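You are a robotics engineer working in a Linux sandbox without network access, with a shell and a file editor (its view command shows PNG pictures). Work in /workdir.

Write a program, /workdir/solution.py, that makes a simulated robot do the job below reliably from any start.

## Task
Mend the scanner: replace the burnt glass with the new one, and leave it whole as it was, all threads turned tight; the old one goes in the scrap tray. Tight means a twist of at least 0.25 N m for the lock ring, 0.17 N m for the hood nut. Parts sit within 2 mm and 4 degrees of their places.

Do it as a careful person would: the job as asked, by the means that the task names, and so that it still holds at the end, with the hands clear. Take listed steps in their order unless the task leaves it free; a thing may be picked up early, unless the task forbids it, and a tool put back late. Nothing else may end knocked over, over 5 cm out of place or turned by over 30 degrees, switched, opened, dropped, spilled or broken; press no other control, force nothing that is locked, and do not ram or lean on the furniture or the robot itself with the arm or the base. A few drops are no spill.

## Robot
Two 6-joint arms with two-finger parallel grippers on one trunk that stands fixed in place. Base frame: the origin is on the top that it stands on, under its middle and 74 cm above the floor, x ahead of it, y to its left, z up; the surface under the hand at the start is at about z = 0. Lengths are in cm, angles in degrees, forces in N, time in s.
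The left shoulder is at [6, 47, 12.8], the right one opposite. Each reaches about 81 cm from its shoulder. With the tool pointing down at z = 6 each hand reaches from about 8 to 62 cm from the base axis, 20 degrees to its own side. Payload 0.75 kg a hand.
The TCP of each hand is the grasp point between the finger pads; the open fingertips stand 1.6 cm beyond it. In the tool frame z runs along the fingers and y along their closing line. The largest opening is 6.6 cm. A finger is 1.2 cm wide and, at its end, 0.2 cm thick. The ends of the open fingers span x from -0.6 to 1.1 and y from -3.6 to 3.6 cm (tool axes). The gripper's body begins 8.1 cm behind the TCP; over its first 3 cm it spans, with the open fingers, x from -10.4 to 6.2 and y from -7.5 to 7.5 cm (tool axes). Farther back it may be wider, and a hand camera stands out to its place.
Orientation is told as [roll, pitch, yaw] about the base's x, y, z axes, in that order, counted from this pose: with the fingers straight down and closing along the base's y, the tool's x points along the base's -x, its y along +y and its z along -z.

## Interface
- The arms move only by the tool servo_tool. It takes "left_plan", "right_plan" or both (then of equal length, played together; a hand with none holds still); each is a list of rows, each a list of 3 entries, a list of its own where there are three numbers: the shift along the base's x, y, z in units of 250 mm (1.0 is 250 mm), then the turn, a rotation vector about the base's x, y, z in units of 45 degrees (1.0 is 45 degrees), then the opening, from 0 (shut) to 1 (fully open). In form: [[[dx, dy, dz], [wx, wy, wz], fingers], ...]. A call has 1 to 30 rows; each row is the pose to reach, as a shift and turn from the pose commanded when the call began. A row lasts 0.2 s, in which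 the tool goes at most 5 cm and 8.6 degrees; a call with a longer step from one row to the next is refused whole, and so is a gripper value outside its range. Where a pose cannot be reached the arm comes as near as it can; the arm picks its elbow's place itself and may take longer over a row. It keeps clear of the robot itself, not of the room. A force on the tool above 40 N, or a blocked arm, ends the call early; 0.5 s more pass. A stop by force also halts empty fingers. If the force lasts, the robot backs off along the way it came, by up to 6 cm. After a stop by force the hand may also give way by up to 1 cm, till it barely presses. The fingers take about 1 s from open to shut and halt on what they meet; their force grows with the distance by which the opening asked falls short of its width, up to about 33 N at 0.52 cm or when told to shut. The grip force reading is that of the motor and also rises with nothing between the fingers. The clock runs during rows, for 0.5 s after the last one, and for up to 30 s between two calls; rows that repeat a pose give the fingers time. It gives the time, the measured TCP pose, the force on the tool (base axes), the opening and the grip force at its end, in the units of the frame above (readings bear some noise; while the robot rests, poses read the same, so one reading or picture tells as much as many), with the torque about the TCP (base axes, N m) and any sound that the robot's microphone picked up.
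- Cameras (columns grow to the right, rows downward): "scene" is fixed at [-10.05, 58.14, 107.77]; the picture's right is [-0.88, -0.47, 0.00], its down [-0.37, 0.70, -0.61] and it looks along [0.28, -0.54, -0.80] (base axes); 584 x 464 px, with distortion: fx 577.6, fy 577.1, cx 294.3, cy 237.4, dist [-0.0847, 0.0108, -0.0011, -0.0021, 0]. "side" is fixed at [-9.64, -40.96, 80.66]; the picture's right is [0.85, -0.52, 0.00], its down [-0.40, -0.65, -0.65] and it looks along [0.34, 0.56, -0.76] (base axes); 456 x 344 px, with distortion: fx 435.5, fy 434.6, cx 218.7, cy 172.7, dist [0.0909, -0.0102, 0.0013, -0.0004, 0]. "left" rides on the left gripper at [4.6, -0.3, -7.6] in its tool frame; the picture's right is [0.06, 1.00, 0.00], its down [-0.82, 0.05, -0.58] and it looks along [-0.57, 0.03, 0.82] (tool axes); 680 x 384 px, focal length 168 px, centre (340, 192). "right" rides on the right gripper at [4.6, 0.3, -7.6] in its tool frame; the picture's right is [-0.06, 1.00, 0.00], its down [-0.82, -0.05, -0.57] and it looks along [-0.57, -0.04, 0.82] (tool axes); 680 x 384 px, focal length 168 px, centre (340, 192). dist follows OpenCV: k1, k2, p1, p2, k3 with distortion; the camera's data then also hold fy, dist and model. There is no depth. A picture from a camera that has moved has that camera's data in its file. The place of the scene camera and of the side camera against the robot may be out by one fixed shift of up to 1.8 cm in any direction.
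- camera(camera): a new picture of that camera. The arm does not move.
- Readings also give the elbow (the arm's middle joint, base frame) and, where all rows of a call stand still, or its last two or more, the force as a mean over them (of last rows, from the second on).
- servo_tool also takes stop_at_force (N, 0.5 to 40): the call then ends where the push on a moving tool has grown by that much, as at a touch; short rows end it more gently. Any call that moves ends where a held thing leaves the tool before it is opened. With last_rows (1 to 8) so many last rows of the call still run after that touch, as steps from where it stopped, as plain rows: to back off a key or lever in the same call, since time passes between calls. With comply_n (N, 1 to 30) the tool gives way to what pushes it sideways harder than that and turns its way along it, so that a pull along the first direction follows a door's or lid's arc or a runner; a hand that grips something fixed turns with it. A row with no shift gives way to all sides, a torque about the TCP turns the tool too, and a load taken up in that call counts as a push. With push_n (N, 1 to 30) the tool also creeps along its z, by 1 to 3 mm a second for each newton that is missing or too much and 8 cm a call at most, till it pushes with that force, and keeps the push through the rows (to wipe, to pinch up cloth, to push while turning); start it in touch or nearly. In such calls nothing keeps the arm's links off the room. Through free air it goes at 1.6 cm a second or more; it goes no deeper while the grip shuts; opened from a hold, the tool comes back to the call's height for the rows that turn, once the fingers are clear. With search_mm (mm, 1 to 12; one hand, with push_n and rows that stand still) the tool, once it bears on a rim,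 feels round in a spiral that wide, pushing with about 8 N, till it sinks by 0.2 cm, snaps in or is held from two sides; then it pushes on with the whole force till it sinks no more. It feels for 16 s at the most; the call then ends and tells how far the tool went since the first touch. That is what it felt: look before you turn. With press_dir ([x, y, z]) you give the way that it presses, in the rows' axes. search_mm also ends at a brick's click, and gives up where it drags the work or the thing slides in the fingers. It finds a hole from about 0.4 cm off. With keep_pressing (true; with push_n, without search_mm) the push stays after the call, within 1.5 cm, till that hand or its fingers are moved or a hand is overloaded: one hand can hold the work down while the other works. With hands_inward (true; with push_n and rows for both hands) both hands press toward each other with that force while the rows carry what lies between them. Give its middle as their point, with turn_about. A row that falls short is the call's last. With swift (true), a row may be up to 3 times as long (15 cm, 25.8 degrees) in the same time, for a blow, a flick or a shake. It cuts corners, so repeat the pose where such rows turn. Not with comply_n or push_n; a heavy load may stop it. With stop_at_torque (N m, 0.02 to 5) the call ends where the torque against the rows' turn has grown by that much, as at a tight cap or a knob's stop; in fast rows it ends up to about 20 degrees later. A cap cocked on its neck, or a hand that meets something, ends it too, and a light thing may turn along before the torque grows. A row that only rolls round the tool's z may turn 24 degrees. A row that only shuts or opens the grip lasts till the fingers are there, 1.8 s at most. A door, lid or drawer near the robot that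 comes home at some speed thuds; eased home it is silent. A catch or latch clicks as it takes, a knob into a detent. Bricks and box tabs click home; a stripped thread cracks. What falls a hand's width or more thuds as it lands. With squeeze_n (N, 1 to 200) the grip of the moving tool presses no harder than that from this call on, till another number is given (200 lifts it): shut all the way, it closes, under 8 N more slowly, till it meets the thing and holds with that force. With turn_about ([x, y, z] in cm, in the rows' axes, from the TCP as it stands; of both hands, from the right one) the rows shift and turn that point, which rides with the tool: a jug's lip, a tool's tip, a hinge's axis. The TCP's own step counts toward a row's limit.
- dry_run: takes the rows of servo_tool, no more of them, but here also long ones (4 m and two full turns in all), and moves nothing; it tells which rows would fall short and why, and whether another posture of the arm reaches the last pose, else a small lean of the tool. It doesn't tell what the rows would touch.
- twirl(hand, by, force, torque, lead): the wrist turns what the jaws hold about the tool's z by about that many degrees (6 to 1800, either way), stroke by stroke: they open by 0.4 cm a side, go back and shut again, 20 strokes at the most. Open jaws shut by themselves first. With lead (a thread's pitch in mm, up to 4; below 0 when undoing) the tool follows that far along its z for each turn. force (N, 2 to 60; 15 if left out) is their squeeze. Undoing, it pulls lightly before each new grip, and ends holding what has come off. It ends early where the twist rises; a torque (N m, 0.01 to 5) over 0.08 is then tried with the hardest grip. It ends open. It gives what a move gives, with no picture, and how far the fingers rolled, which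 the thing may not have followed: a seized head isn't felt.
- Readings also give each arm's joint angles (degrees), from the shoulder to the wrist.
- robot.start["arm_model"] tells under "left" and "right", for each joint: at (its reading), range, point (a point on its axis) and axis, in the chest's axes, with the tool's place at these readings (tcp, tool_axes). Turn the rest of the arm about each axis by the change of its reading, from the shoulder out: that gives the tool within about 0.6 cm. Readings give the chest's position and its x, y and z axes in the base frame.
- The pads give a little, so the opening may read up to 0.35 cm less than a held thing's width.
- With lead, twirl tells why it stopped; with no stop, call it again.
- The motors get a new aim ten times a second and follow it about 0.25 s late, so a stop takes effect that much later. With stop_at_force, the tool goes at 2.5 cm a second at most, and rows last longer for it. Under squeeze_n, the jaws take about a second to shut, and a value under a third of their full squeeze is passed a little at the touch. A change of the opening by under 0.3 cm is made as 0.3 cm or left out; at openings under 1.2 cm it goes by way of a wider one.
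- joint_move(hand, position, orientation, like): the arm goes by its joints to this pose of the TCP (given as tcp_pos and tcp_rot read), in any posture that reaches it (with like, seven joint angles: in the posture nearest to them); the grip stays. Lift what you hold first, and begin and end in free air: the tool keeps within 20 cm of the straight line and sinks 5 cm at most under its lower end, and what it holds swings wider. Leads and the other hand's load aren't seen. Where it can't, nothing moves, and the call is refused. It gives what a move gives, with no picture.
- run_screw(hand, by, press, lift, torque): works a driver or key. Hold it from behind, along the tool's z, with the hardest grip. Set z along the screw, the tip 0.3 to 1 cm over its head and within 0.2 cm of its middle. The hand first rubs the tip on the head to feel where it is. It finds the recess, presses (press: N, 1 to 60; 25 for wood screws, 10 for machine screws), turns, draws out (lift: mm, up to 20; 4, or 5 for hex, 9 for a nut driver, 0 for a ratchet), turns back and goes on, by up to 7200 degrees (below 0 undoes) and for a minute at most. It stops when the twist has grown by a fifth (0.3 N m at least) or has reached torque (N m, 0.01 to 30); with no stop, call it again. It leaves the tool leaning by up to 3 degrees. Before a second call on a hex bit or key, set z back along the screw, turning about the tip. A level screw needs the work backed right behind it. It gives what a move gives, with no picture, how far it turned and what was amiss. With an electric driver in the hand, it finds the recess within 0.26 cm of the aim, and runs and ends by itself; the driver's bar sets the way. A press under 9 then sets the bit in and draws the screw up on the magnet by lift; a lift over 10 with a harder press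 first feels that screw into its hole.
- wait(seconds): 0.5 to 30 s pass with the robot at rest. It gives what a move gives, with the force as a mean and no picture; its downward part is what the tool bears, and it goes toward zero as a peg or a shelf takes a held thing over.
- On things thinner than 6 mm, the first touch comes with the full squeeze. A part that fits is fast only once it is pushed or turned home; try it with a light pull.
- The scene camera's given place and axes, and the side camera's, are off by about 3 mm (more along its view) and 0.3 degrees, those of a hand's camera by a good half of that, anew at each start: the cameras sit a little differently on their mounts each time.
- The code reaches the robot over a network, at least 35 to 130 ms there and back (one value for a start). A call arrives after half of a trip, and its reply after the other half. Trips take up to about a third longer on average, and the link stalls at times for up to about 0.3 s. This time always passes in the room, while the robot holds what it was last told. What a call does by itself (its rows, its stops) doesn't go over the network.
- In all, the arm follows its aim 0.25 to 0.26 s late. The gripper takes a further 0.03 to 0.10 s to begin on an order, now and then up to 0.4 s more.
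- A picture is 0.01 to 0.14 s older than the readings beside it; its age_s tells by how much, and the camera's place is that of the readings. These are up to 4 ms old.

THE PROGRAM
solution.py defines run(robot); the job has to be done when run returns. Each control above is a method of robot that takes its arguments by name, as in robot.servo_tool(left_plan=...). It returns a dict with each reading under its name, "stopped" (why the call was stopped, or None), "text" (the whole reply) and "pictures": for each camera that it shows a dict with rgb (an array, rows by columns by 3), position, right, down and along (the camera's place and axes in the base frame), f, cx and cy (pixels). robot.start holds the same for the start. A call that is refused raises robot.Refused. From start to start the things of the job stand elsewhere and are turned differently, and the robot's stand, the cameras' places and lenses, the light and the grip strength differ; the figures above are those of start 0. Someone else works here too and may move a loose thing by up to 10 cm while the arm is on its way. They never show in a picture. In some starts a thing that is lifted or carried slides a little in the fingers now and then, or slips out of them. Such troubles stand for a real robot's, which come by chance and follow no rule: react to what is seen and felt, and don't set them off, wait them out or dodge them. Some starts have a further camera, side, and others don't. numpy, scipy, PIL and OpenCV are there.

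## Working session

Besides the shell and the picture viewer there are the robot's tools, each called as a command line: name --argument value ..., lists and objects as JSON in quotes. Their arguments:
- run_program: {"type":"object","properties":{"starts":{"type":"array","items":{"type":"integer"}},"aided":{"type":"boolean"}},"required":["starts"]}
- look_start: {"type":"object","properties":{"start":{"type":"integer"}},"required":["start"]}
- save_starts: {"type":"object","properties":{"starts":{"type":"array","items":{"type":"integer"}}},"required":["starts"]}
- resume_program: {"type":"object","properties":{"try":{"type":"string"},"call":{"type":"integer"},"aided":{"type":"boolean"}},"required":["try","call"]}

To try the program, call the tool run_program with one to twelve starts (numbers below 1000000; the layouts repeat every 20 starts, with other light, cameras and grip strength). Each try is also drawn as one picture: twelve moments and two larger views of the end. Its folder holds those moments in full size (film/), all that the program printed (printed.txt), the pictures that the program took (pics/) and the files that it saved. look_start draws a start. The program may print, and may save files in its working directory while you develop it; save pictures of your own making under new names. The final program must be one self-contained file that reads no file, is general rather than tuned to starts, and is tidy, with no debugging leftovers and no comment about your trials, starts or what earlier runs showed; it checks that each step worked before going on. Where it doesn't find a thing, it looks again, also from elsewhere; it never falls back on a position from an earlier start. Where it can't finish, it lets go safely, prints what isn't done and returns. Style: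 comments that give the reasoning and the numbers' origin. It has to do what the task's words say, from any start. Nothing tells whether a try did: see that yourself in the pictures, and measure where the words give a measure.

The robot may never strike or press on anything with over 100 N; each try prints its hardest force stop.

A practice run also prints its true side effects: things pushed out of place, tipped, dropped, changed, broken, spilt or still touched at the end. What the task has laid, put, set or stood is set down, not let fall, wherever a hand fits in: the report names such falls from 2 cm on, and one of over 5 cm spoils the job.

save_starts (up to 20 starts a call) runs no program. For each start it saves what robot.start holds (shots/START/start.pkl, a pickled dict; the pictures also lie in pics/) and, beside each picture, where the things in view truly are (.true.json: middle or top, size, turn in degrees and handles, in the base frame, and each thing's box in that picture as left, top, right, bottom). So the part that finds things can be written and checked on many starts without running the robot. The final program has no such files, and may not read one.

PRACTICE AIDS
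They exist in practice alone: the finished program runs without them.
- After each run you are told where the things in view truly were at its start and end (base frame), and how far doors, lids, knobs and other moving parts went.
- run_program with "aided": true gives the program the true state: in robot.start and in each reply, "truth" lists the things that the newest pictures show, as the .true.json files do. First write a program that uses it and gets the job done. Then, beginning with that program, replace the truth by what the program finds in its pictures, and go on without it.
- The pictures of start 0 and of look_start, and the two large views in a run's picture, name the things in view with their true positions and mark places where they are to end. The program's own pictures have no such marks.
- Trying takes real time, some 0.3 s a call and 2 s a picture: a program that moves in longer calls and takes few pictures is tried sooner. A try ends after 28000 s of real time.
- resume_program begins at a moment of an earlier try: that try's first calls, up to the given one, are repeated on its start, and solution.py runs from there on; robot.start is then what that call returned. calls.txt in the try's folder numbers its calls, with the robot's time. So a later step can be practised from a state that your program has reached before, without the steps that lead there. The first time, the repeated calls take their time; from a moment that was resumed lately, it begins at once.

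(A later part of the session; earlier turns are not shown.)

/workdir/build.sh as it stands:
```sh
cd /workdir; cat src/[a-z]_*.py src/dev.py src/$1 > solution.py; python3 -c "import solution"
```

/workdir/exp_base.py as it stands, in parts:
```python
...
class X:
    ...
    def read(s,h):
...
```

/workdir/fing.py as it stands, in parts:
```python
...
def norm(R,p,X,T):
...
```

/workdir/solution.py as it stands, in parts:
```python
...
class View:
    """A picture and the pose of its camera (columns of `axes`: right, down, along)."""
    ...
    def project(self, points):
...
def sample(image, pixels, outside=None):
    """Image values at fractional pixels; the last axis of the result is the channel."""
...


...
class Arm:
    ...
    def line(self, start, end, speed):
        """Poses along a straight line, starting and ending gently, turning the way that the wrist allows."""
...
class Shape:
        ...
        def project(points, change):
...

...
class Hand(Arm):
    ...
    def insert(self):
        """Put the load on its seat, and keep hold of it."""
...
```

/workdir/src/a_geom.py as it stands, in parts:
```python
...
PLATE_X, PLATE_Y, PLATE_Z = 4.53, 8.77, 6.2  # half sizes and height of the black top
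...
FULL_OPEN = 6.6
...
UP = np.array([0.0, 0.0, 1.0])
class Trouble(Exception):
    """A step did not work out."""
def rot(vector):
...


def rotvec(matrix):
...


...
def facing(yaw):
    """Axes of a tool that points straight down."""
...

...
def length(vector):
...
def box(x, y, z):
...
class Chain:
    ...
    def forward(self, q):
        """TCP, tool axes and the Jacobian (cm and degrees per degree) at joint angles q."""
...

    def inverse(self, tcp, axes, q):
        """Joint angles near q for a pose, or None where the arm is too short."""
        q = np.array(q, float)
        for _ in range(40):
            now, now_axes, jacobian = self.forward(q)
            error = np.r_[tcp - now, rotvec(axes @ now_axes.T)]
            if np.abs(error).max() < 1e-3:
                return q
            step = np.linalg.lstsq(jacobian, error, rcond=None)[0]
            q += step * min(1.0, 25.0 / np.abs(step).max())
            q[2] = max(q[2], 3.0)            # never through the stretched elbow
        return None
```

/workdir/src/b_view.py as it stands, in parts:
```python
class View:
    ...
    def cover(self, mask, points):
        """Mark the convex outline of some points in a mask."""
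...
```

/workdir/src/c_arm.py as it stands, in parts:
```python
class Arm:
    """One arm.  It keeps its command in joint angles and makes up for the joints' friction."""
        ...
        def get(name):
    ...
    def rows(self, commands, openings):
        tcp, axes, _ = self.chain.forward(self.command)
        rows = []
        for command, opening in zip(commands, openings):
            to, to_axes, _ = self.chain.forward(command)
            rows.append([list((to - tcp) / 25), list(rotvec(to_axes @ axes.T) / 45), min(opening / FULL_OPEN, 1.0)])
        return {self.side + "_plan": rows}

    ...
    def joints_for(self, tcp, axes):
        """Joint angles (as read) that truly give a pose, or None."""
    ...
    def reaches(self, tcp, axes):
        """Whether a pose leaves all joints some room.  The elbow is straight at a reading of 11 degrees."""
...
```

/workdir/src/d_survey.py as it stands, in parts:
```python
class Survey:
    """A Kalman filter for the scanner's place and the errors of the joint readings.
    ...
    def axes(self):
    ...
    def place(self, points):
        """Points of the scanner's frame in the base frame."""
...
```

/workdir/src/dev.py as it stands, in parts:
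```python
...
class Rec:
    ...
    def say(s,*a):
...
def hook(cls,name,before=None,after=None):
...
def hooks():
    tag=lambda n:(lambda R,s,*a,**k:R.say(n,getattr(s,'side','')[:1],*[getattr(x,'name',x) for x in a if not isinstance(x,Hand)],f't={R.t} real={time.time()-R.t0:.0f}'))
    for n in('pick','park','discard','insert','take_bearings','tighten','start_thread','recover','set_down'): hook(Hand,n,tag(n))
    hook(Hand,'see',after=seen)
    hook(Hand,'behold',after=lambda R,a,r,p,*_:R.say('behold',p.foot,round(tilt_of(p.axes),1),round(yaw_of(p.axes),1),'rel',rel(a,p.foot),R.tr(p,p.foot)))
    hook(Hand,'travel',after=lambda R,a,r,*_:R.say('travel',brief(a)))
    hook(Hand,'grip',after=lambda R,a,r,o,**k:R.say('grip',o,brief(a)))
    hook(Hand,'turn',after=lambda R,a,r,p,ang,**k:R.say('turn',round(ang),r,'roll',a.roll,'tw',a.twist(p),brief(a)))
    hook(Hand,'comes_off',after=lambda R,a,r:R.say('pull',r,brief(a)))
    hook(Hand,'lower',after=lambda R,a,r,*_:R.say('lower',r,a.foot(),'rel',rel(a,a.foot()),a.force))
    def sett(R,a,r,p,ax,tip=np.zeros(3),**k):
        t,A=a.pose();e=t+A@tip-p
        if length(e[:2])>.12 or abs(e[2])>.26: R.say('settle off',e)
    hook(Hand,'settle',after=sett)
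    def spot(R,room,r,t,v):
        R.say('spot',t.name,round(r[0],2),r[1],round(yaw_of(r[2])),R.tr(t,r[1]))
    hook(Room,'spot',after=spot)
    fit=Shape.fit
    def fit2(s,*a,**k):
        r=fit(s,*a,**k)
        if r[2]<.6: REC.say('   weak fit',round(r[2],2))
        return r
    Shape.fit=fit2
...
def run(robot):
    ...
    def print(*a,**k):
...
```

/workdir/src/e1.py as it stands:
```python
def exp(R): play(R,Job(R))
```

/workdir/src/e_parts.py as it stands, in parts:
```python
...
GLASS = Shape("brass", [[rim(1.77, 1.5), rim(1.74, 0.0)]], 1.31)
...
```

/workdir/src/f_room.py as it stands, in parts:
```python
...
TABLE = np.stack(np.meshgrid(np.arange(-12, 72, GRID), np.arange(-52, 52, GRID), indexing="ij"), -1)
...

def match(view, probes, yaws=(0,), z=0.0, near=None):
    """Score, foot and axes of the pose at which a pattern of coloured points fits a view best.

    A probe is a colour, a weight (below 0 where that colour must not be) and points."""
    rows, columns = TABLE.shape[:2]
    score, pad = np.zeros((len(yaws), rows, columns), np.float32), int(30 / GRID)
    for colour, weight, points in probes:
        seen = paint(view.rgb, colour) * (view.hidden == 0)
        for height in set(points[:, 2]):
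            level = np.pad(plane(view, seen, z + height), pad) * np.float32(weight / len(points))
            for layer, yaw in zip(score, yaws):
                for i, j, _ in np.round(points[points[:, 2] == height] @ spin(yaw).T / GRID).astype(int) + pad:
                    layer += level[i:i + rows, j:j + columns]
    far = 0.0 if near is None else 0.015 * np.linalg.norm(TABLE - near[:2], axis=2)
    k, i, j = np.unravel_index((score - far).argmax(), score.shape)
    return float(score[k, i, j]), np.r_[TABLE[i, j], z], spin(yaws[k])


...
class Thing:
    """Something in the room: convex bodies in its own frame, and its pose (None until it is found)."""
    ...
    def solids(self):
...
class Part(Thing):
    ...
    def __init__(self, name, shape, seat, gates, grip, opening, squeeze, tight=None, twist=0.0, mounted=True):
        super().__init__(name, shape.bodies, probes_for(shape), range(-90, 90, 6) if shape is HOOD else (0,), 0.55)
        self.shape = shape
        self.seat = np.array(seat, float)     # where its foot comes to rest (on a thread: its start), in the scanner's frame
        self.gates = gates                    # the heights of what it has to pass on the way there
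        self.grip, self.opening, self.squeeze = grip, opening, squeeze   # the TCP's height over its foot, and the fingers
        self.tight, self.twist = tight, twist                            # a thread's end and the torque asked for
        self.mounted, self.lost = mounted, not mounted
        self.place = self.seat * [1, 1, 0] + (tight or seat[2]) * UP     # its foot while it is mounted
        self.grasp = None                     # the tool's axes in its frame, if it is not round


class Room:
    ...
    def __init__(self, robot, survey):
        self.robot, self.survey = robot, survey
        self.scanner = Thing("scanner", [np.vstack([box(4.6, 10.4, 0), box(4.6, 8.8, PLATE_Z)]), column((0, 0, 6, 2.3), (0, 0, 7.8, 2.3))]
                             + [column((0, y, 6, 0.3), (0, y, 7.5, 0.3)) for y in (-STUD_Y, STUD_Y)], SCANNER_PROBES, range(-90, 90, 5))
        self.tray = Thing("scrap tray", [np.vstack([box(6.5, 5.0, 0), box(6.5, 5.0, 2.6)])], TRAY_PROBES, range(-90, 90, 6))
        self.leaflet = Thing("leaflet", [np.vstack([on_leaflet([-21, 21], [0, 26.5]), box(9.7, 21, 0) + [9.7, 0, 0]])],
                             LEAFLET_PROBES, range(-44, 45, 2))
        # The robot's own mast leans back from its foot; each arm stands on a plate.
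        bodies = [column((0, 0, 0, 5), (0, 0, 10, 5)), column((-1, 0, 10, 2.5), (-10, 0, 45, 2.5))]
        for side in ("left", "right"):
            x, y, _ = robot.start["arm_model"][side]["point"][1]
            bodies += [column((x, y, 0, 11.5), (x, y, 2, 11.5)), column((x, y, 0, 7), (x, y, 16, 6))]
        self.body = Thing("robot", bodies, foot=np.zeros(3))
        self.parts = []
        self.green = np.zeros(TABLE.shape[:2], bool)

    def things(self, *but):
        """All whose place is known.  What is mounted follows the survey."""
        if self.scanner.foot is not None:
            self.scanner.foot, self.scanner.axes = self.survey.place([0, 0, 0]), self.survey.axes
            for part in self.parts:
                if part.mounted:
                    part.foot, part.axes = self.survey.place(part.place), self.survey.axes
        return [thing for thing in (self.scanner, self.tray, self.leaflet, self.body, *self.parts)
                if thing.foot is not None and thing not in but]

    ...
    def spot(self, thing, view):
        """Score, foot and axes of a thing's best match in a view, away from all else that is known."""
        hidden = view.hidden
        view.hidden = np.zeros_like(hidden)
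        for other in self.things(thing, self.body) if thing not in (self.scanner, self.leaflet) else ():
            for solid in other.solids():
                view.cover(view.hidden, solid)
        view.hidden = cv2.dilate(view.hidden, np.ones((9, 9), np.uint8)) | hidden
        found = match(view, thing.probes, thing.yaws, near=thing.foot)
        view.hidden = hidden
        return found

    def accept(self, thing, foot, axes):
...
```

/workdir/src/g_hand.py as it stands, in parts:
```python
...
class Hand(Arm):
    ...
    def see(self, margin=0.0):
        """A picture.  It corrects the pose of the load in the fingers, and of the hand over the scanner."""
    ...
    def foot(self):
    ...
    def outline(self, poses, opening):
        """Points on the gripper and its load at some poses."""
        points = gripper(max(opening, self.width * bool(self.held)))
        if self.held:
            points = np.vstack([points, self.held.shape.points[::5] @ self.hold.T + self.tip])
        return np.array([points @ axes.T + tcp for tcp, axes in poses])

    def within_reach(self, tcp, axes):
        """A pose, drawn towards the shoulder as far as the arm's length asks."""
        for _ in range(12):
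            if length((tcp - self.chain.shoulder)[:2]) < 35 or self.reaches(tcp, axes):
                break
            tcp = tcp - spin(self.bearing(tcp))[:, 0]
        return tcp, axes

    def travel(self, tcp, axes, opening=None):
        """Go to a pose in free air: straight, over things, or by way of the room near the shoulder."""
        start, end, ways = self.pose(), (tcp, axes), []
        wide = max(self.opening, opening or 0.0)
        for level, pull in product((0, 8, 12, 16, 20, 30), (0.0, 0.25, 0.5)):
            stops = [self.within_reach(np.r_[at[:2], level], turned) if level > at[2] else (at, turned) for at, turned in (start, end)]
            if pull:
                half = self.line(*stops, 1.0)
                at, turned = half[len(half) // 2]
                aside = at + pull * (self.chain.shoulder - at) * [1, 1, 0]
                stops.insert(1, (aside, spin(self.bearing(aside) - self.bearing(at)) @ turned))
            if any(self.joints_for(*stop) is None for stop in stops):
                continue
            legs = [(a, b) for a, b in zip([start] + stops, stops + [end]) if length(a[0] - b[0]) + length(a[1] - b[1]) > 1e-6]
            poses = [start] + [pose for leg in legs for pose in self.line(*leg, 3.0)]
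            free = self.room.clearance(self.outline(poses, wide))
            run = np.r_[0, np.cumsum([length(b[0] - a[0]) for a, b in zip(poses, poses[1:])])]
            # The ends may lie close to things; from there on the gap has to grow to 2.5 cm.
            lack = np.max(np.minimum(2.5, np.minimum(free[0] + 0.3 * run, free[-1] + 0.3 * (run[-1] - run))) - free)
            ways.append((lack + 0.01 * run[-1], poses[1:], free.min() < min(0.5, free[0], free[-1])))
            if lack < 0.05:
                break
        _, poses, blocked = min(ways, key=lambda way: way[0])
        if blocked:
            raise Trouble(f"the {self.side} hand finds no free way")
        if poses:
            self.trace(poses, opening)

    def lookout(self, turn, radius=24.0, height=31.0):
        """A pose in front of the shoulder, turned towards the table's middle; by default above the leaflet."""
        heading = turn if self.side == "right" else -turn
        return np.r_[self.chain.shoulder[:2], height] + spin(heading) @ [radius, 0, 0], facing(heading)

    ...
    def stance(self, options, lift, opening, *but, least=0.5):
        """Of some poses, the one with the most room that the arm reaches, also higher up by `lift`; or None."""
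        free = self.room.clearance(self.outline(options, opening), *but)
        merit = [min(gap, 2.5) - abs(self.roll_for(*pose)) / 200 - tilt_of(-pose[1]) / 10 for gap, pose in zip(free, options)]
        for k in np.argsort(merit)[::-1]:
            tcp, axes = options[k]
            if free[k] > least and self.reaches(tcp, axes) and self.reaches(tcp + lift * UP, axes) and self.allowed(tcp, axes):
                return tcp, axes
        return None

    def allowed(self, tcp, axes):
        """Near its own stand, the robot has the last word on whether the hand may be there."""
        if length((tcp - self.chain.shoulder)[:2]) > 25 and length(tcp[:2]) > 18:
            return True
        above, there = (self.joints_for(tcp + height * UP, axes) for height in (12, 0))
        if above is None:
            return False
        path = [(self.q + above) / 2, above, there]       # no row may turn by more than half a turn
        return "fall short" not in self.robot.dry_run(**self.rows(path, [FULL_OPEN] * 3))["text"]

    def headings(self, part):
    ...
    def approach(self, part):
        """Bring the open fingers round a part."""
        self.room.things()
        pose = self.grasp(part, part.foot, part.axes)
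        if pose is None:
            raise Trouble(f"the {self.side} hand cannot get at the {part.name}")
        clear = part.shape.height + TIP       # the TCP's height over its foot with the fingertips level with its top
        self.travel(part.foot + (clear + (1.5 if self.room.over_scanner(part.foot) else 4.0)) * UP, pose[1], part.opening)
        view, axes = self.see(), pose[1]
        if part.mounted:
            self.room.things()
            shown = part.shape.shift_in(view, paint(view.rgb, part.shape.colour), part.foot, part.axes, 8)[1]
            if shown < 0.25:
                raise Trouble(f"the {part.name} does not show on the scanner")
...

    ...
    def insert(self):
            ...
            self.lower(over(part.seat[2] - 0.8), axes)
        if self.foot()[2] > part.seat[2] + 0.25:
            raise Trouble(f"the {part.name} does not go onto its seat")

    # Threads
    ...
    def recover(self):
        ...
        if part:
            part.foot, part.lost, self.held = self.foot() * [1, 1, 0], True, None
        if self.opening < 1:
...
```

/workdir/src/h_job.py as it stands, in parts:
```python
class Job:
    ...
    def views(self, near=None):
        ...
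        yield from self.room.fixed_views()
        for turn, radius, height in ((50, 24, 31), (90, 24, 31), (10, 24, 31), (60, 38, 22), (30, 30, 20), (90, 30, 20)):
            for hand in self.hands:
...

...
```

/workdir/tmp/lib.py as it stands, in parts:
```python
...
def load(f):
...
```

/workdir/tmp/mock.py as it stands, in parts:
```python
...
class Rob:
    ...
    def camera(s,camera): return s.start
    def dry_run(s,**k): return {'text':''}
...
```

```bash
cd /workdir; cat tmp/lib.py; cat tmp/mock.py; cat mont.py
```

```text
import sys;sys.path.insert(0,'/workdir')
import pickle,numpy as np,cv2,glob
from solution import *
np.set_printoptions(suppress=True,linewidth=200,precision=2)
def load(f):
    f=f if f.startswith('/') else '/workdir/runs/'+f
    f=f[:-4] if f.endswith(('.png','.pkl')) else f
    d=pickle.load(open(f+'.pkl','rb'));rgb=cv2.imread(f+'.png')[...,::-1]
    pic=dict(rgb=rgb,f=168.4,cx=340.,cy=192.)
    v=View(pic,d['position'],d['axes']);v.hidden=finger_mask(pic,d['mount'],d['width']);d['pic']=pic
    return v,d
def ortho(v,c,z,half,res):
    g=np.arange(-half,half,res);X,Y=np.meshgrid(g,-g)
    P=np.stack([X+c[0],Y+c[1],0*X+z],-1)
    return cv2.remap(v.rgb,v.project(P).astype(np.float32),None,cv2.INTER_CUBIC)
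def show(im,gain=1.6): return (255*np.clip(im[...,::-1]/255.*gain,0,1)**.8).astype(np.uint8).copy()
def sheet(ims,cols,out='/workdir/tmp/m.png'):
    h=max(i.shape[0] for i in ims); w=max(i.shape[1] for i in ims);rows=-(-len(ims)//cols)
    W=np.zeros((h*rows,w*cols,3),np.uint8)
    for k,i in enumerate(ims): W[(k//cols)*h:(k//cols)*h+i.shape[0],(k%cols)*w:(k%cols)*w+i.shape[1]]=i
    cv2.imwrite(out,W)
def cyl(c,*rs): return np.vstack([circle([c[0],c[1],z],r) for r,z in rs])
def overlay(v,c,crop=(190,20,490,300),sc=2,solids=()):
    x0,y0,x1,y1=crop;im=cv2.resize(show(v.rgb[y0:y1,x0:x1]),None,fx=sc,fy=sc,interpolation=cv2.INTER_CUBIC)
    C=np.array([[-1,-1,1],[1,-1,1],[1,1,1],[-1,1,1]])*[PLATE_X,PLATE_Y,PLATE_Z]+[c[0],c[1],0]
    P=np.vstack([a+np.linspace(0,1,40)[:,None]*(b-a) for a,b in zip(C,np.roll(C,-1,0))]+[[[c[0],c[1]+y,z] for y in(-7,7) for z in(6.6,7.6)]])
    for p in v.project(P): cv2.circle(im,tuple(np.round(((p-[x0,y0]+.5)*sc-.5)*16).clip(-1e5,1e5).astype(int).tolist()),12,(255,0,255),-1,cv2.LINE_AA,4)
    return im
from lib import *
import solution as S,time,traceback
T=pickle.load(open('T.pkl','rb'))
class Rob:
    class Refused(Exception): pass
    def __init__(s,k): s.start=pickle.load(open(f'../shots/{k}/start.pkl','rb'));s.rows=0;s.calls=0;s.trace=[];s.notes=[]
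    def camera(s,camera): return s.start
    def dry_run(s,**k): return {'text':''}
def send(a,commands,openings=None,**o):
    R=a.robot;R.calls+=1+len(commands)//31;R.rows+=len(commands);p0,A0,_=a.chain.forward(a.command)
    for c in commands:
        p,A,_=a.chain.forward(c);w=rotvec(A@A0.T)
        if length(p-p0)>4.9 or (length(w)>8.5 and length(np.cross(w,A[:,2]))>.2) or length(w)>23.9: R.notes.append(f'step {length(p-p0):.1f} {length(w):.1f}')
        if (c<a.chain.limits[:,0]).any() or (c>a.chain.limits[:,1]).any(): R.notes.append(f'limit {c}')
        p0,A0=p,A;R.trace.append((a.side,p))
        a.load=np.clip(a.load+c-a.command,-a.FRICTION,a.FRICTION);a.command=np.array(c)
    a.q=a.command-a.sag-a.load
    if openings: a.opening=openings[-1]
    a.width=a.opening
S.Arm.send=send
H=S.Hand
H.see=lambda a,**k:setattr(a,'edges',4) or View(a.robot.start['pictures']['scene'])
H.behold=H.check_width=lambda *a:None
S.Shape.shift_in=lambda *a:(0,1)
def lower(a,foot,axes):
    z=max(foot[2],a.held.seat[2] if a.room.over_scanner(foot) else .4*a.room.in_tray(foot*[1,1,0]));a.move(np.r_[foot[:2],z]-axes@a.tip,axes);return z>foot[2]
H.lower=lower
def uns(a,p): p.place[2]=p.seat[2];a.regrip(p,-160);a.turn(p,320);p.foot=a.pose()[0]-p.grip*UP
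H.unscrew=uns
def tig(a,p): p.place[2]=p.tight;a.regrip(p,160);a.turn(p,-200);a.withdraw(p)
H.tighten=tig;H.comes_off=lambda a:False
tb=H.take_bearings
def tb2(a): a.surveyed=True;tb(a)
H.take_bearings=tb2
S.Arm.look=lambda a:None
lg=H.let_go
def lg2(a):
    p=a.held;lg(a);a.robot.notes.append(f'{a.side[0]}:{p.name.split()[0]}({p.foot[0]:.0f},{p.foot[1]:.0f})' if p.foot[2]<2 else f'{a.side[0]}:{p.name.split()[0]}');a.robot.put.append([s for s in p.solids()])
H.let_go=lg2
ims=[]
for k in map(int,sys.argv[1:]) if sys.argv[1:] else range(20):
    R=Rob(k);R.put=[];t=T[k];t0=time.time();J=S.Job(R);room=J.room
    if 'scrap tray' not in t: t['scrap tray']={13:dict(centre=[42,-13.5,0],yaw=0),16:dict(centre=[16.7,-12,0],yaw=-90)}[k]
    def spot(th,v):
        n={'scanner':'air hood'}.get(th.name,th.name);c=np.array([*t[n]['centre'][:2],0.]);A=spin(t[n]['yaw']+(0 if 'tray' in n else 90))
        return 1,c+A@[-9.65*(n=='leaflet'),0,0],A if n!='new glass' else np.eye(3)
    room.spot=spot
    try:
        for s in J.steps(): s[1](*s[2:])
        for h in J.hands: h.rest()
    except Exception as e: R.notes.append('FAIL '+s[0]+' '+repr(e));traceback.print_exc(limit=-3)
    print(k,R.calls,R.rows,round(time.time()-t0),*R.notes)
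    im=np.full((440,360,3),255,np.uint8);px=lambda p:np.round((np.array(p)[...,:2]*[1,-1]+[15,55])*4).astype(np.int32)
    for th in (room.leaflet,room.tray,room.scanner,room.body):
        for s in th.solids(): cv2.polylines(im,[cv2.convexHull(px(s))],True,(0,0,0))
    for so in R.put:
        for s in so: cv2.polylines(im,[cv2.convexHull(px(s))],True,(0,0,255))
    cv2.circle(im,tuple(px(t['new glass']['centre']).tolist()),7,(0,180,200),2)
    for side,c in(('left',(255,150,0)),('right',(0,200,0))): cv2.polylines(im,[px([p for s,p in R.trace if s==side])],False,c)
    cv2.putText(im,str(k),(5,20),0,.7,(0,0,0));ims.append(im)
sheet(ims,5)
import sys,numpy as np,cv2
# usage: mont.py out cols scale gain files...
out,cols,sc,gain=sys.argv[1],int(sys.argv[2]),float(sys.argv[3]),float(sys.argv[4])
ims=[]
for f in sys.argv[5:]:
    crop=None
    if ':' in f: f,c=f.split(':'); crop=list(map(int,c.split(',')))
    im=cv2.imread(f)
    if crop: im=im[crop[1]:crop[3],crop[0]:crop[2]]
    im=(255*np.clip(im/255.*gain,0,1)**0.8).astype(np.uint8)
    im=cv2.resize(im,None,fx=sc,fy=sc,interpolation=cv2.INTER_CUBIC)
    cv2.putText(im,f.split('/')[-1],(3,im.shape[0]-5),0,0.5,(0,255,255),1)
    ims.append(im)
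h=max(i.shape[0] for i in ims); w=max(i.shape[1] for i in ims)
rows=-(-len(ims)//cols)
W=np.zeros((h*rows,w*cols,3),np.uint8)
for k,i in enumerate(ims): W[(k//cols)*h:(k//cols)*h+i.shape[0],(k%cols)*w:(k%cols)*w+i.shape[1]]=i
cv2.imwrite(out,W)
```

```bash
cd /workdir; cat > tmp/w.py <<'E'
import sys; sys.path.insert(0,'/workdir')
import pickle, numpy as np, cv2
import solution as S
ims=[]
for s in range(20):
    st=pickle.load(open(f'shots/{s}/start.pkl','rb'))
    v=S.View(st['pictures']['scene'])
    X,Y=np.meshgrid(np.arange(90,-40,-.5),np.arange(90,-90,-.5),indexing='ij')
    im=S.sample(v.rgb,v.project(np.dstack([X,Y,0*X])),outside=0)
    im=np.clip(im*1.6,0,255).astype(np.uint8)[...,::-1].copy()
    for y in (-60,60,-47,47): cv2.line(im,(int((90-y)*2),0),(int((90-y)*2),260),(255,255,0) if abs(y)==60 else (0,255,255),1)
    cv2.line(im,(0,180),(360,180),(255,255,0),1)
    cv2.putText(im,f"{s} {st['arm_model']['right']['point'][1][1]:.0f}",(4,16),0,.6,(0,255,255),1)
    ims.append(im)
cv2.imwrite('tmp/w.png',np.vstack([np.hstack(ims[i:i+4]) for i in range(0,20,4)]))
E
python3 tmp/w.py
```

```text
(no output)
```

View /workdir/tmp/w.png

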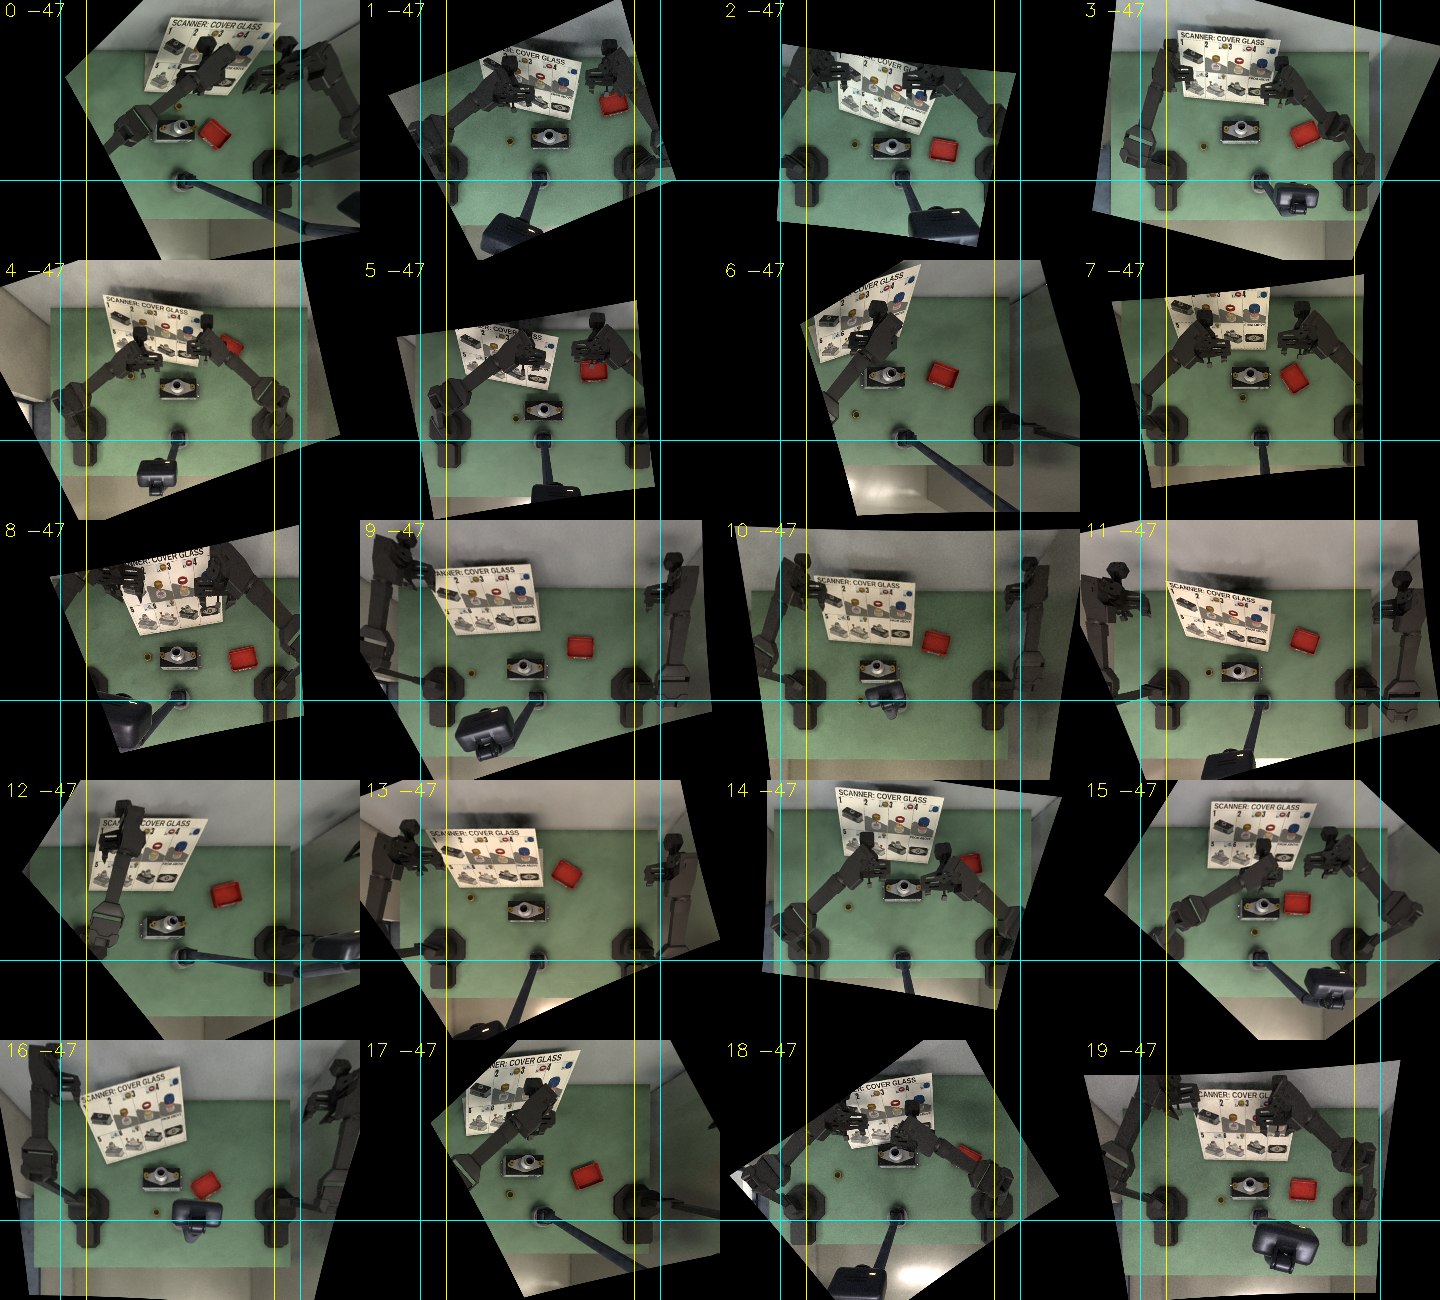

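```bash
cd /workdir; python3 - <<'E'
def sub(f,old,new,cnt=1):
    s=open(f).read();assert s.count(old)>=1,(f,old);open(f,'w').write(s.replace(old,new,cnt))
# elbow
sub('src/a_geom.py','''    def inverse(self, tcp, axes, q):''','''    def elbow(self, q):
        point = self.points[2]
        for k in (1, 0):
            point = self.points[k] + rot(self.axes[k] * (q[k] - self.at[k])) @ (point - self.points[k])
        return point

    def inverse(self, tcp, axes, q):''')
sub('src/c_arm.py','''        rows = []
        for command, opening in zip(commands, openings):
            to, to_axes, _ = self.chain.forward(command)
            rows.append([list((to - tcp) / 25), list(rotvec(to_axes @ axes.T) / 45), min(opening / FULL_OPEN, 1.0)])
''','''        rows, before = [], np.zeros(3)
        for command, opening in zip(commands, openings):
            to, to_axes, _ = self.chain.forward(command)
            turn = rotvec(to_axes @ axes.T)
            if length(turn - before) > 180:   # count on past half a turn
                turn *= 1 - 360 / length(turn)
            rows.append([list((to - tcp) / 25), list(turn / 45), min(opening / FULL_OPEN, 1.0)])
            before = turn
''')
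sub('src/g_hand.py','''        path = [(self.q + above) / 2, above, there]       # no row may turn by more than half a turn
        return "fall short" not in self.robot.dry_run(**self.rows(path, [FULL_OPEN] * 3))["text"]
''','''        path = [*np.linspace(self.command, above, 9)[1:], there]
        return "robot's body" not in self.robot.dry_run(**self.rows(path, [FULL_OPEN] * 9))["text"]
''')
sub('src/g_hand.py','''        return np.array([points @ axes.T + tcp for tcp, axes in poses])
''','''        return np.array([points @ axes.T + tcp for tcp, axes in poses])

    def elbow_clear(self, tcp, axes):
        """A folded arm leans back, and there may be a wall 8 cm beside its shoulder.  The elbow is 4 cm thick."""
        if length((tcp - self.chain.shoulder)[:2]) > 32:
            return True
        q = self.joints_for(tcp, axes)
        return q is not None and abs(self.chain.elbow(q)[1]) < abs(self.chain.shoulder[1]) + 2.5
''')
sub('src/g_hand.py','''            ways.append((lack + 0.01 * run[-1], poses[1:], free.min() < min(0.5, free[0], free[-1])))
            if lack < 0.05:''','''            blocked = free.min() < min(0.5, free[0], free[-1]) or not all(self.elbow_clear(*pose) for pose in poses[1::2])
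            ways.append((lack + 0.01 * run[-1] + 100 * blocked, poses[1:], blocked))
            if lack < 0.05 and not blocked:''')
sub('src/g_hand.py','''            if free[k] > least and self.reaches(tcp, axes) and self.reaches(tcp + lift * UP, axes) and self.allowed(tcp, axes):
''','''            if (free[k] > least and self.reaches(tcp, axes) and self.reaches(tcp + lift * UP, axes)
                    and self.elbow_clear(tcp + lift * UP, axes) and self.allowed(tcp, axes)):
''')
sub('src/g_hand.py','''        self.see()
        for radius in (0.3, 0.45, 0.6):
            if self.foot()[2] < part.seat[2] + 0.2:
                return
''','''        for radius in (0.3, 0.45, 0.6, None):
            self.see()
            if self.foot()[2] < part.seat[2] + (0.2 if part.tight else 0.28):
                return
            if radius is None:
                raise Trouble(f"the {part.name} does not go onto its seat")
''')
sub('src/g_hand.py','''        if self.foot()[2] > part.seat[2] + 0.25:
            raise Trouble(f"the {part.name} does not go onto its seat")
''','')
sub('src/h_job.py','''((50, 24, 31), (90, 24, 31), (10, 24, 31), (60, 38, 22), (30, 30, 20), (90, 30, 20))''','''((45, 30, 31), (75, 30, 31), (10, 24, 31), (60, 38, 22), (30, 30, 20), (90, 30, 20))''')
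sub('src/f_room.py','''        self.parts = []
''','''        # The scanner stands 40 cm from the wall behind it and 65 cm from the one to its right.
        self.walls = Thing("walls", [np.vstack([box(20, 150, z) + [60, 0, 0] for z in (-20, 150)]),
                                     np.vstack([box(150, 20, z) - [0, 85, 0] for z in (-20, 150)])])
        self.parts = []
''')
sub('src/f_room.py','''            for part in self.parts:
                if part.mounted:''','''            self.walls.foot = self.scanner.foot
            for part in self.parts:
                if part.mounted:''')
sub('src/f_room.py','''(self.scanner, self.tray, self.leaflet, self.body, *self.parts)''','''(self.scanner, self.tray, self.leaflet, self.body, self.walls, *self.parts)''')
sub('src/f_room.py','''self.things(thing, self.body) if''','''self.things(thing, self.body, self.walls) if''')
sub('src/f_room.py','''def match(view, probes, yaws=(0,), z=0.0, near=None):''','''def match(view, probes, yaws=(0,), z=0.0, near=None, where=True):''')
sub('src/f_room.py','''    k, i, j = np.unravel_index((score - far).argmax(), score.shape)''','''    score = np.where(where, score, -1.0)
    k, i, j = np.unravel_index((score - far).argmax(), score.shape)''')
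sub('src/f_room.py','''        view.hidden = hidden
        return found
''','''        view.hidden = hidden.copy()
        if thing in self.parts and thing.dropped:
            for other in self.parts:
                for solid in other.solids() if other is not thing and other.foot is not None and other.shape.colour == thing.shape.colour and other.mounted != (other.shape is GLASS) else ():
                    view.cover(view.hidden, solid)
            off = np.abs((TABLE - self.survey.state[:2]) @ self.survey.axes[:2, :2])
            seat = np.linalg.norm(TABLE - self.survey.place(thing.seat)[:2], axis=2) < 1.5
            for z, where in ((PLATE_Z, (off < [PLATE_X, PLATE_Y]).all(2) & ~seat), (thing.seat[2], seat)):
                found = max(found, match(view, thing.probes, thing.yaws, z, where=where), key=lambda found: found[0])
        view.hidden = hidden
        return found
''')
sub('src/f_room.py','''        self.grasp = None   ''','''        self.dropped = False
        self.grasp = None   ''')
sub('src/g_hand.py','''            part.foot, part.lost, self.held = self.foot() * [1, 1, 0], True, None''','''            part.foot, part.lost, part.dropped, self.held = self.foot() * [1, 1, 0], True, True, None''')
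# dev: log truth on every recovery
sub('src/dev.py','''    hook(Hand,'see',after=seen)
''','''    hook(Hand,'see',after=seen)
    def rec(R,job):
        if R.start.get('truth'):
            time.sleep(1.5);R.camera(camera='scene');v=R.camera(camera='scene')['pictures']['scene'];cv2.imwrite(f'p{R.n:04d}_scene.png',v['rgb'][...,::-1])
            R.say('TRUTH',[(t['name'],t['centre'],t['tilt']) for t in R.truth if 'centre' in t])
    hook(Job,'recover',rec)
''')
E
./build.sh e1.py; cd tmp; sed -i 's/def dry_run(s,\*\*k): return {.text.:..}/def dry_run(s,**k): return {"text":""}/' mock.py; time python3 mock.py 2>&1 | cut -c1-330
```

```text
Traceback (most recent call last):
  File "/workdir/solution.py", line 1414, in use
    other.rest()
    ~~~~~~~~~~^^
  File "/workdir/solution.py", line 1020, in rest
    self.travel(*self.lookout(10))
    ~~~~~~~~~~~^^^^^^^^^^^^^^^^^^^
  File "/workdir/solution.py", line 1009, in travel
    raise Trouble(f"the {self.side} hand finds no free way")
solution.Trouble: the right hand finds no free way
Traceback (most recent call last):
  File "/workdir/solution.py", line 1117, in pick
    self.approach(part)
    ~~~~~~~~~~~~~^^^^^^
  File "/workdir/solution.py", line 1099, in approach
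    self.travel(part.foot + (clear + (1.5 if self.room.over_scanner(part.foot) else 4.0)) * UP, pose[1], part.opening)
    ~~~~~~~~~~~^^^^^^^^^^^^^^^^^^^^^^^^^^^^^^^^^^^^^^^^^^^^^^^^^^^^^^^^^^^^^^^^^^^^^^^^^^^^^^^^^^^^^^^^^^^^^^^^^^^^^^^
  File "/workdir/solution.py", line 1009, in travel
    raise Trouble(f"the {self.side} hand finds no free way")
solution.Trouble: the left hand finds no free way
Traceback (most recent call last):
  File "/workdir/solution.py", line 1367, in views
    hand.rest()
    ~~~~~~~~~^^
  File "/workdir/solution.py", line 1020, in rest
    self.travel(*self.lookout(10))
    ~~~~~~~~~~~^^^^^^^^^^^^^^^^^^^
  File "/workdir/solution.py", line 1009, in travel
    raise Trouble(f"the {self.side} hand finds no free way")
solution.Trouble: the right hand finds no free way
0 34 338 2 l:hood(24,21) r:hood(14,-9) FAIL take off the hood Trouble('the right hand finds no free way')
1 82 864 5 l:hood(27,11) r:hood(19,-22) r:hood(7,-15) r:lock(27,-25) r:seal(-2,-22) r:burnt(37,-36) FAIL put on the new glass Trouble('the left hand finds no free way')
2 3 35 0 FAIL find the scanner, the tray and the new glass Trouble('the right hand finds no free way')
Traceback (most recent call last):
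  File "/workdir/tmp/mock.py", line 55, in <module>
    for s in th.solids(): cv2.polylines(im,[cv2.convexHull(px(s))],True,(0,0,0))
             ~~~~~~~~~^^
  File "/workdir/solution.py", line 787, in solids
    return [body @ self.axes.T + self.foot for body in self.bodies]
            ~~~~~~~~~~~~~~~~~~~^~~~~~~~~~~
TypeError: unsupported operand type(s) for +: 'float' and 'NoneType'
real	0m7.141s
user	0m7.162s
sys	0m0.141s
```

```bash
cd /workdir; sed -i 's/def lookout(self, turn, radius=24.0, height=31.0)/def lookout(self, turn, radius=28.0, height=31.0)/' src/g_hand.py; sed -i 's/(10, 24, 31)/(10, 28, 31)/' src/h_job.py; ./build.sh e1.py; cd tmp; python3 - <<'E'
from lib import *
st=pickle.load(open('../shots/0/start.pkl','rb'))
class R: start=st
a=Arm(R,'right',Survey())
for z in (3,10,16,20,25,31):
    print(z,[ (r,round(a.chain.elbow(a.joints_for(np.array([6,-47+r,z]),facing(90)))[1]+47,1)) for r in (14,18,20,22,24,26,28,30,32)])
E
time python3 mock.py 2>&1 | cut -c1-330
```

```text
3 [(14, np.float64(-9.2)), (18, np.float64(-4.2)), (20, np.float64(-2.0)), (22, np.float64(0.0)), (24, np.float64(2.0)), (26, np.float64(3.8)), (28, np.float64(5.6)), (30, np.float64(7.3)), (32, np.float64(8.9))]
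10 [(14, np.float64(-14.3)), (18, np.float64(-9.5)), (20, np.float64(-7.2)), (22, np.float64(-5.0)), (24, np.float64(-2.9)), (26, np.float64(-0.8)), (28, np.float64(1.2)), (30, np.float64(3.1)), (32, np.float64(5.0))]
16 [(14, np.float64(-15.8)), (18, np.float64(-11.5)), (20, np.float64(-9.4)), (22, np.float64(-7.3)), (24, np.float64(-5.2)), (26, np.float64(-3.1)), (28, np.float64(-1.1)), (30, np.float64(0.9)), (32, np.float64(2.9))]
20 [(14, np.float64(-16.0)), (18, np.float64(-12.0)), (20, np.float64(-9.9)), (22, np.float64(-7.9)), (24, np.float64(-5.9)), (26, np.float64(-3.8)), (28, np.float64(-1.8)), (30, np.float64(0.2)), (32, np.float64(2.2))]
25 [(14, np.float64(-15.4)), (18, np.float64(-11.7)), (20, np.float64(-9.8)), (22, np.float64(-7.9)), (24, np.float64(-5.9)), (26, np.float64(-3.9)), (28, np.float64(-1.9)), (30, np.float64(0.0)), (32, np.float64(2.1))]
31 [(14, np.float64(-13.9)), (18, np.float64(-10.5)), (20, np.float64(-8.7)), (22, np.float64(-6.8)), (24, np.float64(-4.9)), (26, np.float64(-3.0)), (28, np.float64(-1.0)), (30, np.float64(1.0)), (32, np.float64(3.0))]
Traceback (most recent call last):
  File "/workdir/solution.py", line 1117, in pick
    self.approach(part)
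    ~~~~~~~~~~~~~^^^^^^
  File "/workdir/solution.py", line 1099, in approach
    self.travel(part.foot + (clear + (1.5 if self.room.over_scanner(part.foot) else 4.0)) * UP, pose[1], part.opening)
    ~~~~~~~~~~~^^^^^^^^^^^^^^^^^^^^^^^^^^^^^^^^^^^^^^^^^^^^^^^^^^^^^^^^^^^^^^^^^^^^^^^^^^^^^^^^^^^^^^^^^^^^^^^^^^^^^^^
  File "/workdir/solution.py", line 1009, in travel
    raise Trouble(f"the {self.side} hand finds no free way")
solution.Trouble: the right hand finds no free way
Traceback (most recent call last):
  File "/workdir/solution.py", line 1414, in use
    other.rest()
    ~~~~~~~~~~^^
  File "/workdir/solution.py", line 1020, in rest
    self.travel(*self.lookout(10))
    ~~~~~~~~~~~^^^^^^^^^^^^^^^^^^^
  File "/workdir/solution.py", line 1009, in travel
    raise Trouble(f"the {self.side} hand finds no free way")
solution.Trouble: the left hand finds no free way
Traceback (most recent call last):
  File "/workdir/solution.py", line 1447, in take_off
    self.fetch(part).park()
    ~~~~~~~~~~~~~~~~~~~~~^^
  File "/workdir/solution.py", line 1190, in park
    self.travel(pose[0] + 3.0 * UP, pose[1])
    ~~~~~~~~~~~^^^^^^^^^^^^^^^^^^^^^^^^^^^^^
  File "/workdir/solution.py", line 1009, in travel
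    raise Trouble(f"the {self.side} hand finds no free way")
solution.Trouble: the left hand finds no free way
Traceback (most recent call last):
  File "/workdir/solution.py", line 1414, in use
    other.rest()
    ~~~~~~~~~~^^
  File "/workdir/solution.py", line 1020, in rest
    self.travel(*self.lookout(10))
    ~~~~~~~~~~~^^^^^^^^^^^^^^^^^^^
  File "/workdir/solution.py", line 1009, in travel
    raise Trouble(f"the {self.side} hand finds no free way")
solution.Trouble: the left hand finds no free way
Traceback (most recent call last):
  File "/workdir/solution.py", line 1117, in pick
    self.approach(part)
    ~~~~~~~~~~~~~^^^^^^
  File "/workdir/solution.py", line 1099, in approach
    self.travel(part.foot + (clear + (1.5 if self.room.over_scanner(part.foot) else 4.0)) * UP, pose[1], part.opening)
    ~~~~~~~~~~~^^^^^^^^^^^^^^^^^^^^^^^^^^^^^^^^^^^^^^^^^^^^^^^^^^^^^^^^^^^^^^^^^^^^^^^^^^^^^^^^^^^^^^^^^^^^^^^^^^^^^^^
  File "/workdir/solution.py", line 1009, in travel
    raise Trouble(f"the {self.side} hand finds no free way")
solution.Trouble: the left hand finds no free way
Traceback (most recent call last):
  File "/workdir/solution.py", line 1447, in take_off
    self.fetch(part).park()
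    ~~~~~~~~~~~~~~~~~~~~~^^
  File "/workdir/solution.py", line 1190, in park
    self.travel(pose[0] + 3.0 * UP, pose[1])
    ~~~~~~~~~~~^^^^^^^^^^^^^^^^^^^^^^^^^^^^^
  File "/workdir/solution.py", line 1009, in travel
    raise Trouble(f"the {self.side} hand finds no free way")
solution.Trouble: the left hand finds no free way
Traceback (most recent call last):
  File "/workdir/solution.py", line 1414, in use
    other.rest()
    ~~~~~~~~~~^^
  File "/workdir/solution.py", line 1020, in rest
    self.travel(*self.lookout(10))
    ~~~~~~~~~~~^^^^^^^^^^^^^^^^^^^
  File "/workdir/solution.py", line 1009, in travel
    raise Trouble(f"the {self.side} hand finds no free way")
solution.Trouble: the left hand finds no free way
Traceback (most recent call last):
  File "/workdir/solution.py", line 1414, in use
    other.rest()
    ~~~~~~~~~~^^
  File "/workdir/solution.py", line 1020, in rest
    self.travel(*self.lookout(10))
    ~~~~~~~~~~~^^^^^^^^^^^^^^^^^^^
  File "/workdir/solution.py", line 1009, in travel
    raise Trouble(f"the {self.side} hand finds no free way")
solution.Trouble: the left hand finds no free way
Traceback (most recent call last):
  File "/workdir/solution.py", line 1117, in pick
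    self.approach(part)
    ~~~~~~~~~~~~~^^^^^^
  File "/workdir/solution.py", line 1099, in approach
    self.travel(part.foot + (clear + (1.5 if self.room.over_scanner(part.foot) else 4.0)) * UP, pose[1], part.opening)
    ~~~~~~~~~~~^^^^^^^^^^^^^^^^^^^^^^^^^^^^^^^^^^^^^^^^^^^^^^^^^^^^^^^^^^^^^^^^^^^^^^^^^^^^^^^^^^^^^^^^^^^^^^^^^^^^^^^
  File "/workdir/solution.py", line 1009, in travel
    raise Trouble(f"the {self.side} hand finds no free way")
solution.Trouble: the left hand finds no free way
Traceback (most recent call last):
  File "/workdir/solution.py", line 1447, in take_off
    self.fetch(part).park()
    ~~~~~~~~~~~~~~~~~~~~~^^
  File "/workdir/solution.py", line 1190, in park
    self.travel(pose[0] + 3.0 * UP, pose[1])
    ~~~~~~~~~~~^^^^^^^^^^^^^^^^^^^^^^^^^^^^^
  File "/workdir/solution.py", line 1009, in travel
    raise Trouble(f"the {self.side} hand finds no free way")
solution.Trouble: the left hand finds no free way
Traceback (most recent call last):
  File "/workdir/solution.py", line 1117, in pick
    self.approach(part)
    ~~~~~~~~~~~~~^^^^^^
  File "/workdir/solution.py", line 1099, in approach
    self.travel(part.foot + (clear + (1.5 if self.room.over_scanner(part.foot) else 4.0)) * UP, pose[1], part.opening)
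    ~~~~~~~~~~~^^^^^^^^^^^^^^^^^^^^^^^^^^^^^^^^^^^^^^^^^^^^^^^^^^^^^^^^^^^^^^^^^^^^^^^^^^^^^^^^^^^^^^^^^^^^^^^^^^^^^^^
  File "/workdir/solution.py", line 1009, in travel
    raise Trouble(f"the {self.side} hand finds no free way")
solution.Trouble: the left hand finds no free way
Traceback (most recent call last):
  File "/workdir/solution.py", line 1447, in take_off
    self.fetch(part).park()
    ~~~~~~~~~~~~~~~~~~~~~^^
  File "/workdir/solution.py", line 1190, in park
    self.travel(pose[0] + 3.0 * UP, pose[1])
    ~~~~~~~~~~~^^^^^^^^^^^^^^^^^^^^^^^^^^^^^
  File "/workdir/solution.py", line 1009, in travel
    raise Trouble(f"the {self.side} hand finds no free way")
solution.Trouble: the left hand finds no free way
Traceback (most recent call last):
  File "/workdir/solution.py", line 1414, in use
    other.rest()
    ~~~~~~~~~~^^
  File "/workdir/solution.py", line 1020, in rest
    self.travel(*self.lookout(10))
    ~~~~~~~~~~~^^^^^^^^^^^^^^^^^^^
  File "/workdir/solution.py", line 1009, in travel
    raise Trouble(f"the {self.side} hand finds no free way")
solution.Trouble: the left hand finds no free way
Traceback (most recent call last):
  File "/workdir/solution.py", line 1117, in pick
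    self.approach(part)
    ~~~~~~~~~~~~~^^^^^^
  File "/workdir/solution.py", line 1099, in approach
    self.travel(part.foot + (clear + (1.5 if self.room.over_scanner(part.foot) else 4.0)) * UP, pose[1], part.opening)
    ~~~~~~~~~~~^^^^^^^^^^^^^^^^^^^^^^^^^^^^^^^^^^^^^^^^^^^^^^^^^^^^^^^^^^^^^^^^^^^^^^^^^^^^^^^^^^^^^^^^^^^^^^^^^^^^^^^
  File "/workdir/solution.py", line 1009, in travel
    raise Trouble(f"the {self.side} hand finds no free way")
solution.Trouble: the left hand finds no free way
Traceback (most recent call last):
  File "/workdir/solution.py", line 1447, in take_off
    self.fetch(part).park()
    ~~~~~~~~~~~~~~~~~~~~~^^
  File "/workdir/solution.py", line 1190, in park
    self.travel(pose[0] + 3.0 * UP, pose[1])
    ~~~~~~~~~~~^^^^^^^^^^^^^^^^^^^^^^^^^^^^^
  File "/workdir/solution.py", line 1009, in travel
    raise Trouble(f"the {self.side} hand finds no free way")
solution.Trouble: the left hand finds no free way
Traceback (most recent call last):
  File "/workdir/solution.py", line 1414, in use
    other.rest()
    ~~~~~~~~~~^^
  File "/workdir/solution.py", line 1020, in rest
    self.travel(*self.lookout(10))
    ~~~~~~~~~~~^^^^^^^^^^^^^^^^^^^
  File "/workdir/solution.py", line 1009, in travel
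    raise Trouble(f"the {self.side} hand finds no free way")
solution.Trouble: the left hand finds no free way
Traceback (most recent call last):
  File "/workdir/solution.py", line 1414, in use
    other.rest()
    ~~~~~~~~~~^^
  File "/workdir/solution.py", line 1020, in rest
    self.travel(*self.lookout(10))
    ~~~~~~~~~~~^^^^^^^^^^^^^^^^^^^
  File "/workdir/solution.py", line 1009, in travel
    raise Trouble(f"the {self.side} hand finds no free way")
solution.Trouble: the left hand finds no free way
0 168 1423 5 l:hood(24,21) r:hood(14,-9) l:hood(12,11) l:lock(37,15) l:seal(30,25) r:burnt(24,-16) l:new l:seal l:hood
1 93 961 5 l:hood(27,11) r:hood(19,-22) r:hood(7,-15) r:lock(27,-25) r:seal(-2,-22) r:burnt(37,-36) l:new FAIL put on the seal ring Trouble('the right hand finds no free way')
2 19 217 1 l:hood(6,20) FAIL take off the hood nut Trouble('the left hand finds no free way')
3 37 379 2 l:hood(27,26) l:hood(10,13) FAIL take off the hood Trouble('the left hand finds no free way')
4 67 691 3 l:hood(24,17) r:hood(24,-16) l:hood(12,11) l:lock(20,23) l:seal(5,20) FAIL put the burnt glass in the tray Trouble('the left hand finds no free way')
5 82 912 4 l:hood(21,15) r:hood(15,-16) l:hood(-0,14) l:lock(15,22) l:seal(22,26) r:burnt(35,-25) FAIL put on the new glass Trouble('the left hand finds no free way')
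6 46 385 2 l:hood(30,26) l:hood(18,1) l:hood(17,13) FAIL take off the lock ring Trouble('the left hand finds no free way')
7 169 1476 5 l:hood(30,21) r:hood(18,-5) l:hood(12,5) l:lock(17,17) l:seal(24,25) r:burnt(30,-17) l:new l:seal l:hood
8 20 254 1 l:hood(12,16) FAIL take off the hood nut Trouble('the left hand finds no free way')
9 17 145 1 l:hood(15,22) FAIL take off the hood nut Trouble('the left hand finds no free way')
10 16 142 1 l:hood(18,26) FAIL take off the hood nut Trouble('the left hand finds no free way')
11 46 455 3 l:hood(3,20) l:hood(24,26) l:hood(-5,16) FAIL take off the lock ring Trouble('the left hand finds no free way')
12 16 138 1 l:hood(18,26) FAIL take off the hood nut Trouble('the left hand finds no free way')
13 51 505 2 l:hood(24,21) r:hood(24,-12) l:hood(12,11) FAIL take off the lock ring Trouble('the left hand finds no free way')
14 168 1467 5 l:hood(33,17) r:hood(35,-16) l:hood(22,2) l:lock(43,17) l:seal(24,17) r:burnt(47,-32) l:new l:seal l:hood
15 70 744 3 l:hood(24,17) r:hood(15,-15) l:hood(37,11) l:lock(13,13) l:seal(18,22) FAIL put the burnt glass in the tray Trouble('the left hand finds no free way')
16 17 135 1 l:hood(19,26) FAIL take off the hood nut Trouble('the left hand finds no free way')
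17 48 471 3 l:hood(24,26) l:hood(37,17) l:hood(33,29) FAIL take off the lock ring Trouble('the left hand finds no free way')
18 67 664 3 l:hood(27,17) r:hood(30,-16) l:hood(17,1) l:lock(19,17) l:seal(10,14) FAIL put the burnt glass in the tray Trouble('the left hand finds no free way')
19 18 179 1 l:hood(18,22) FAIL take off the hood nut Trouble('the left hand finds no free way')
real	0m51.898s
user	0m51.016s
sys	0m0.833s
```

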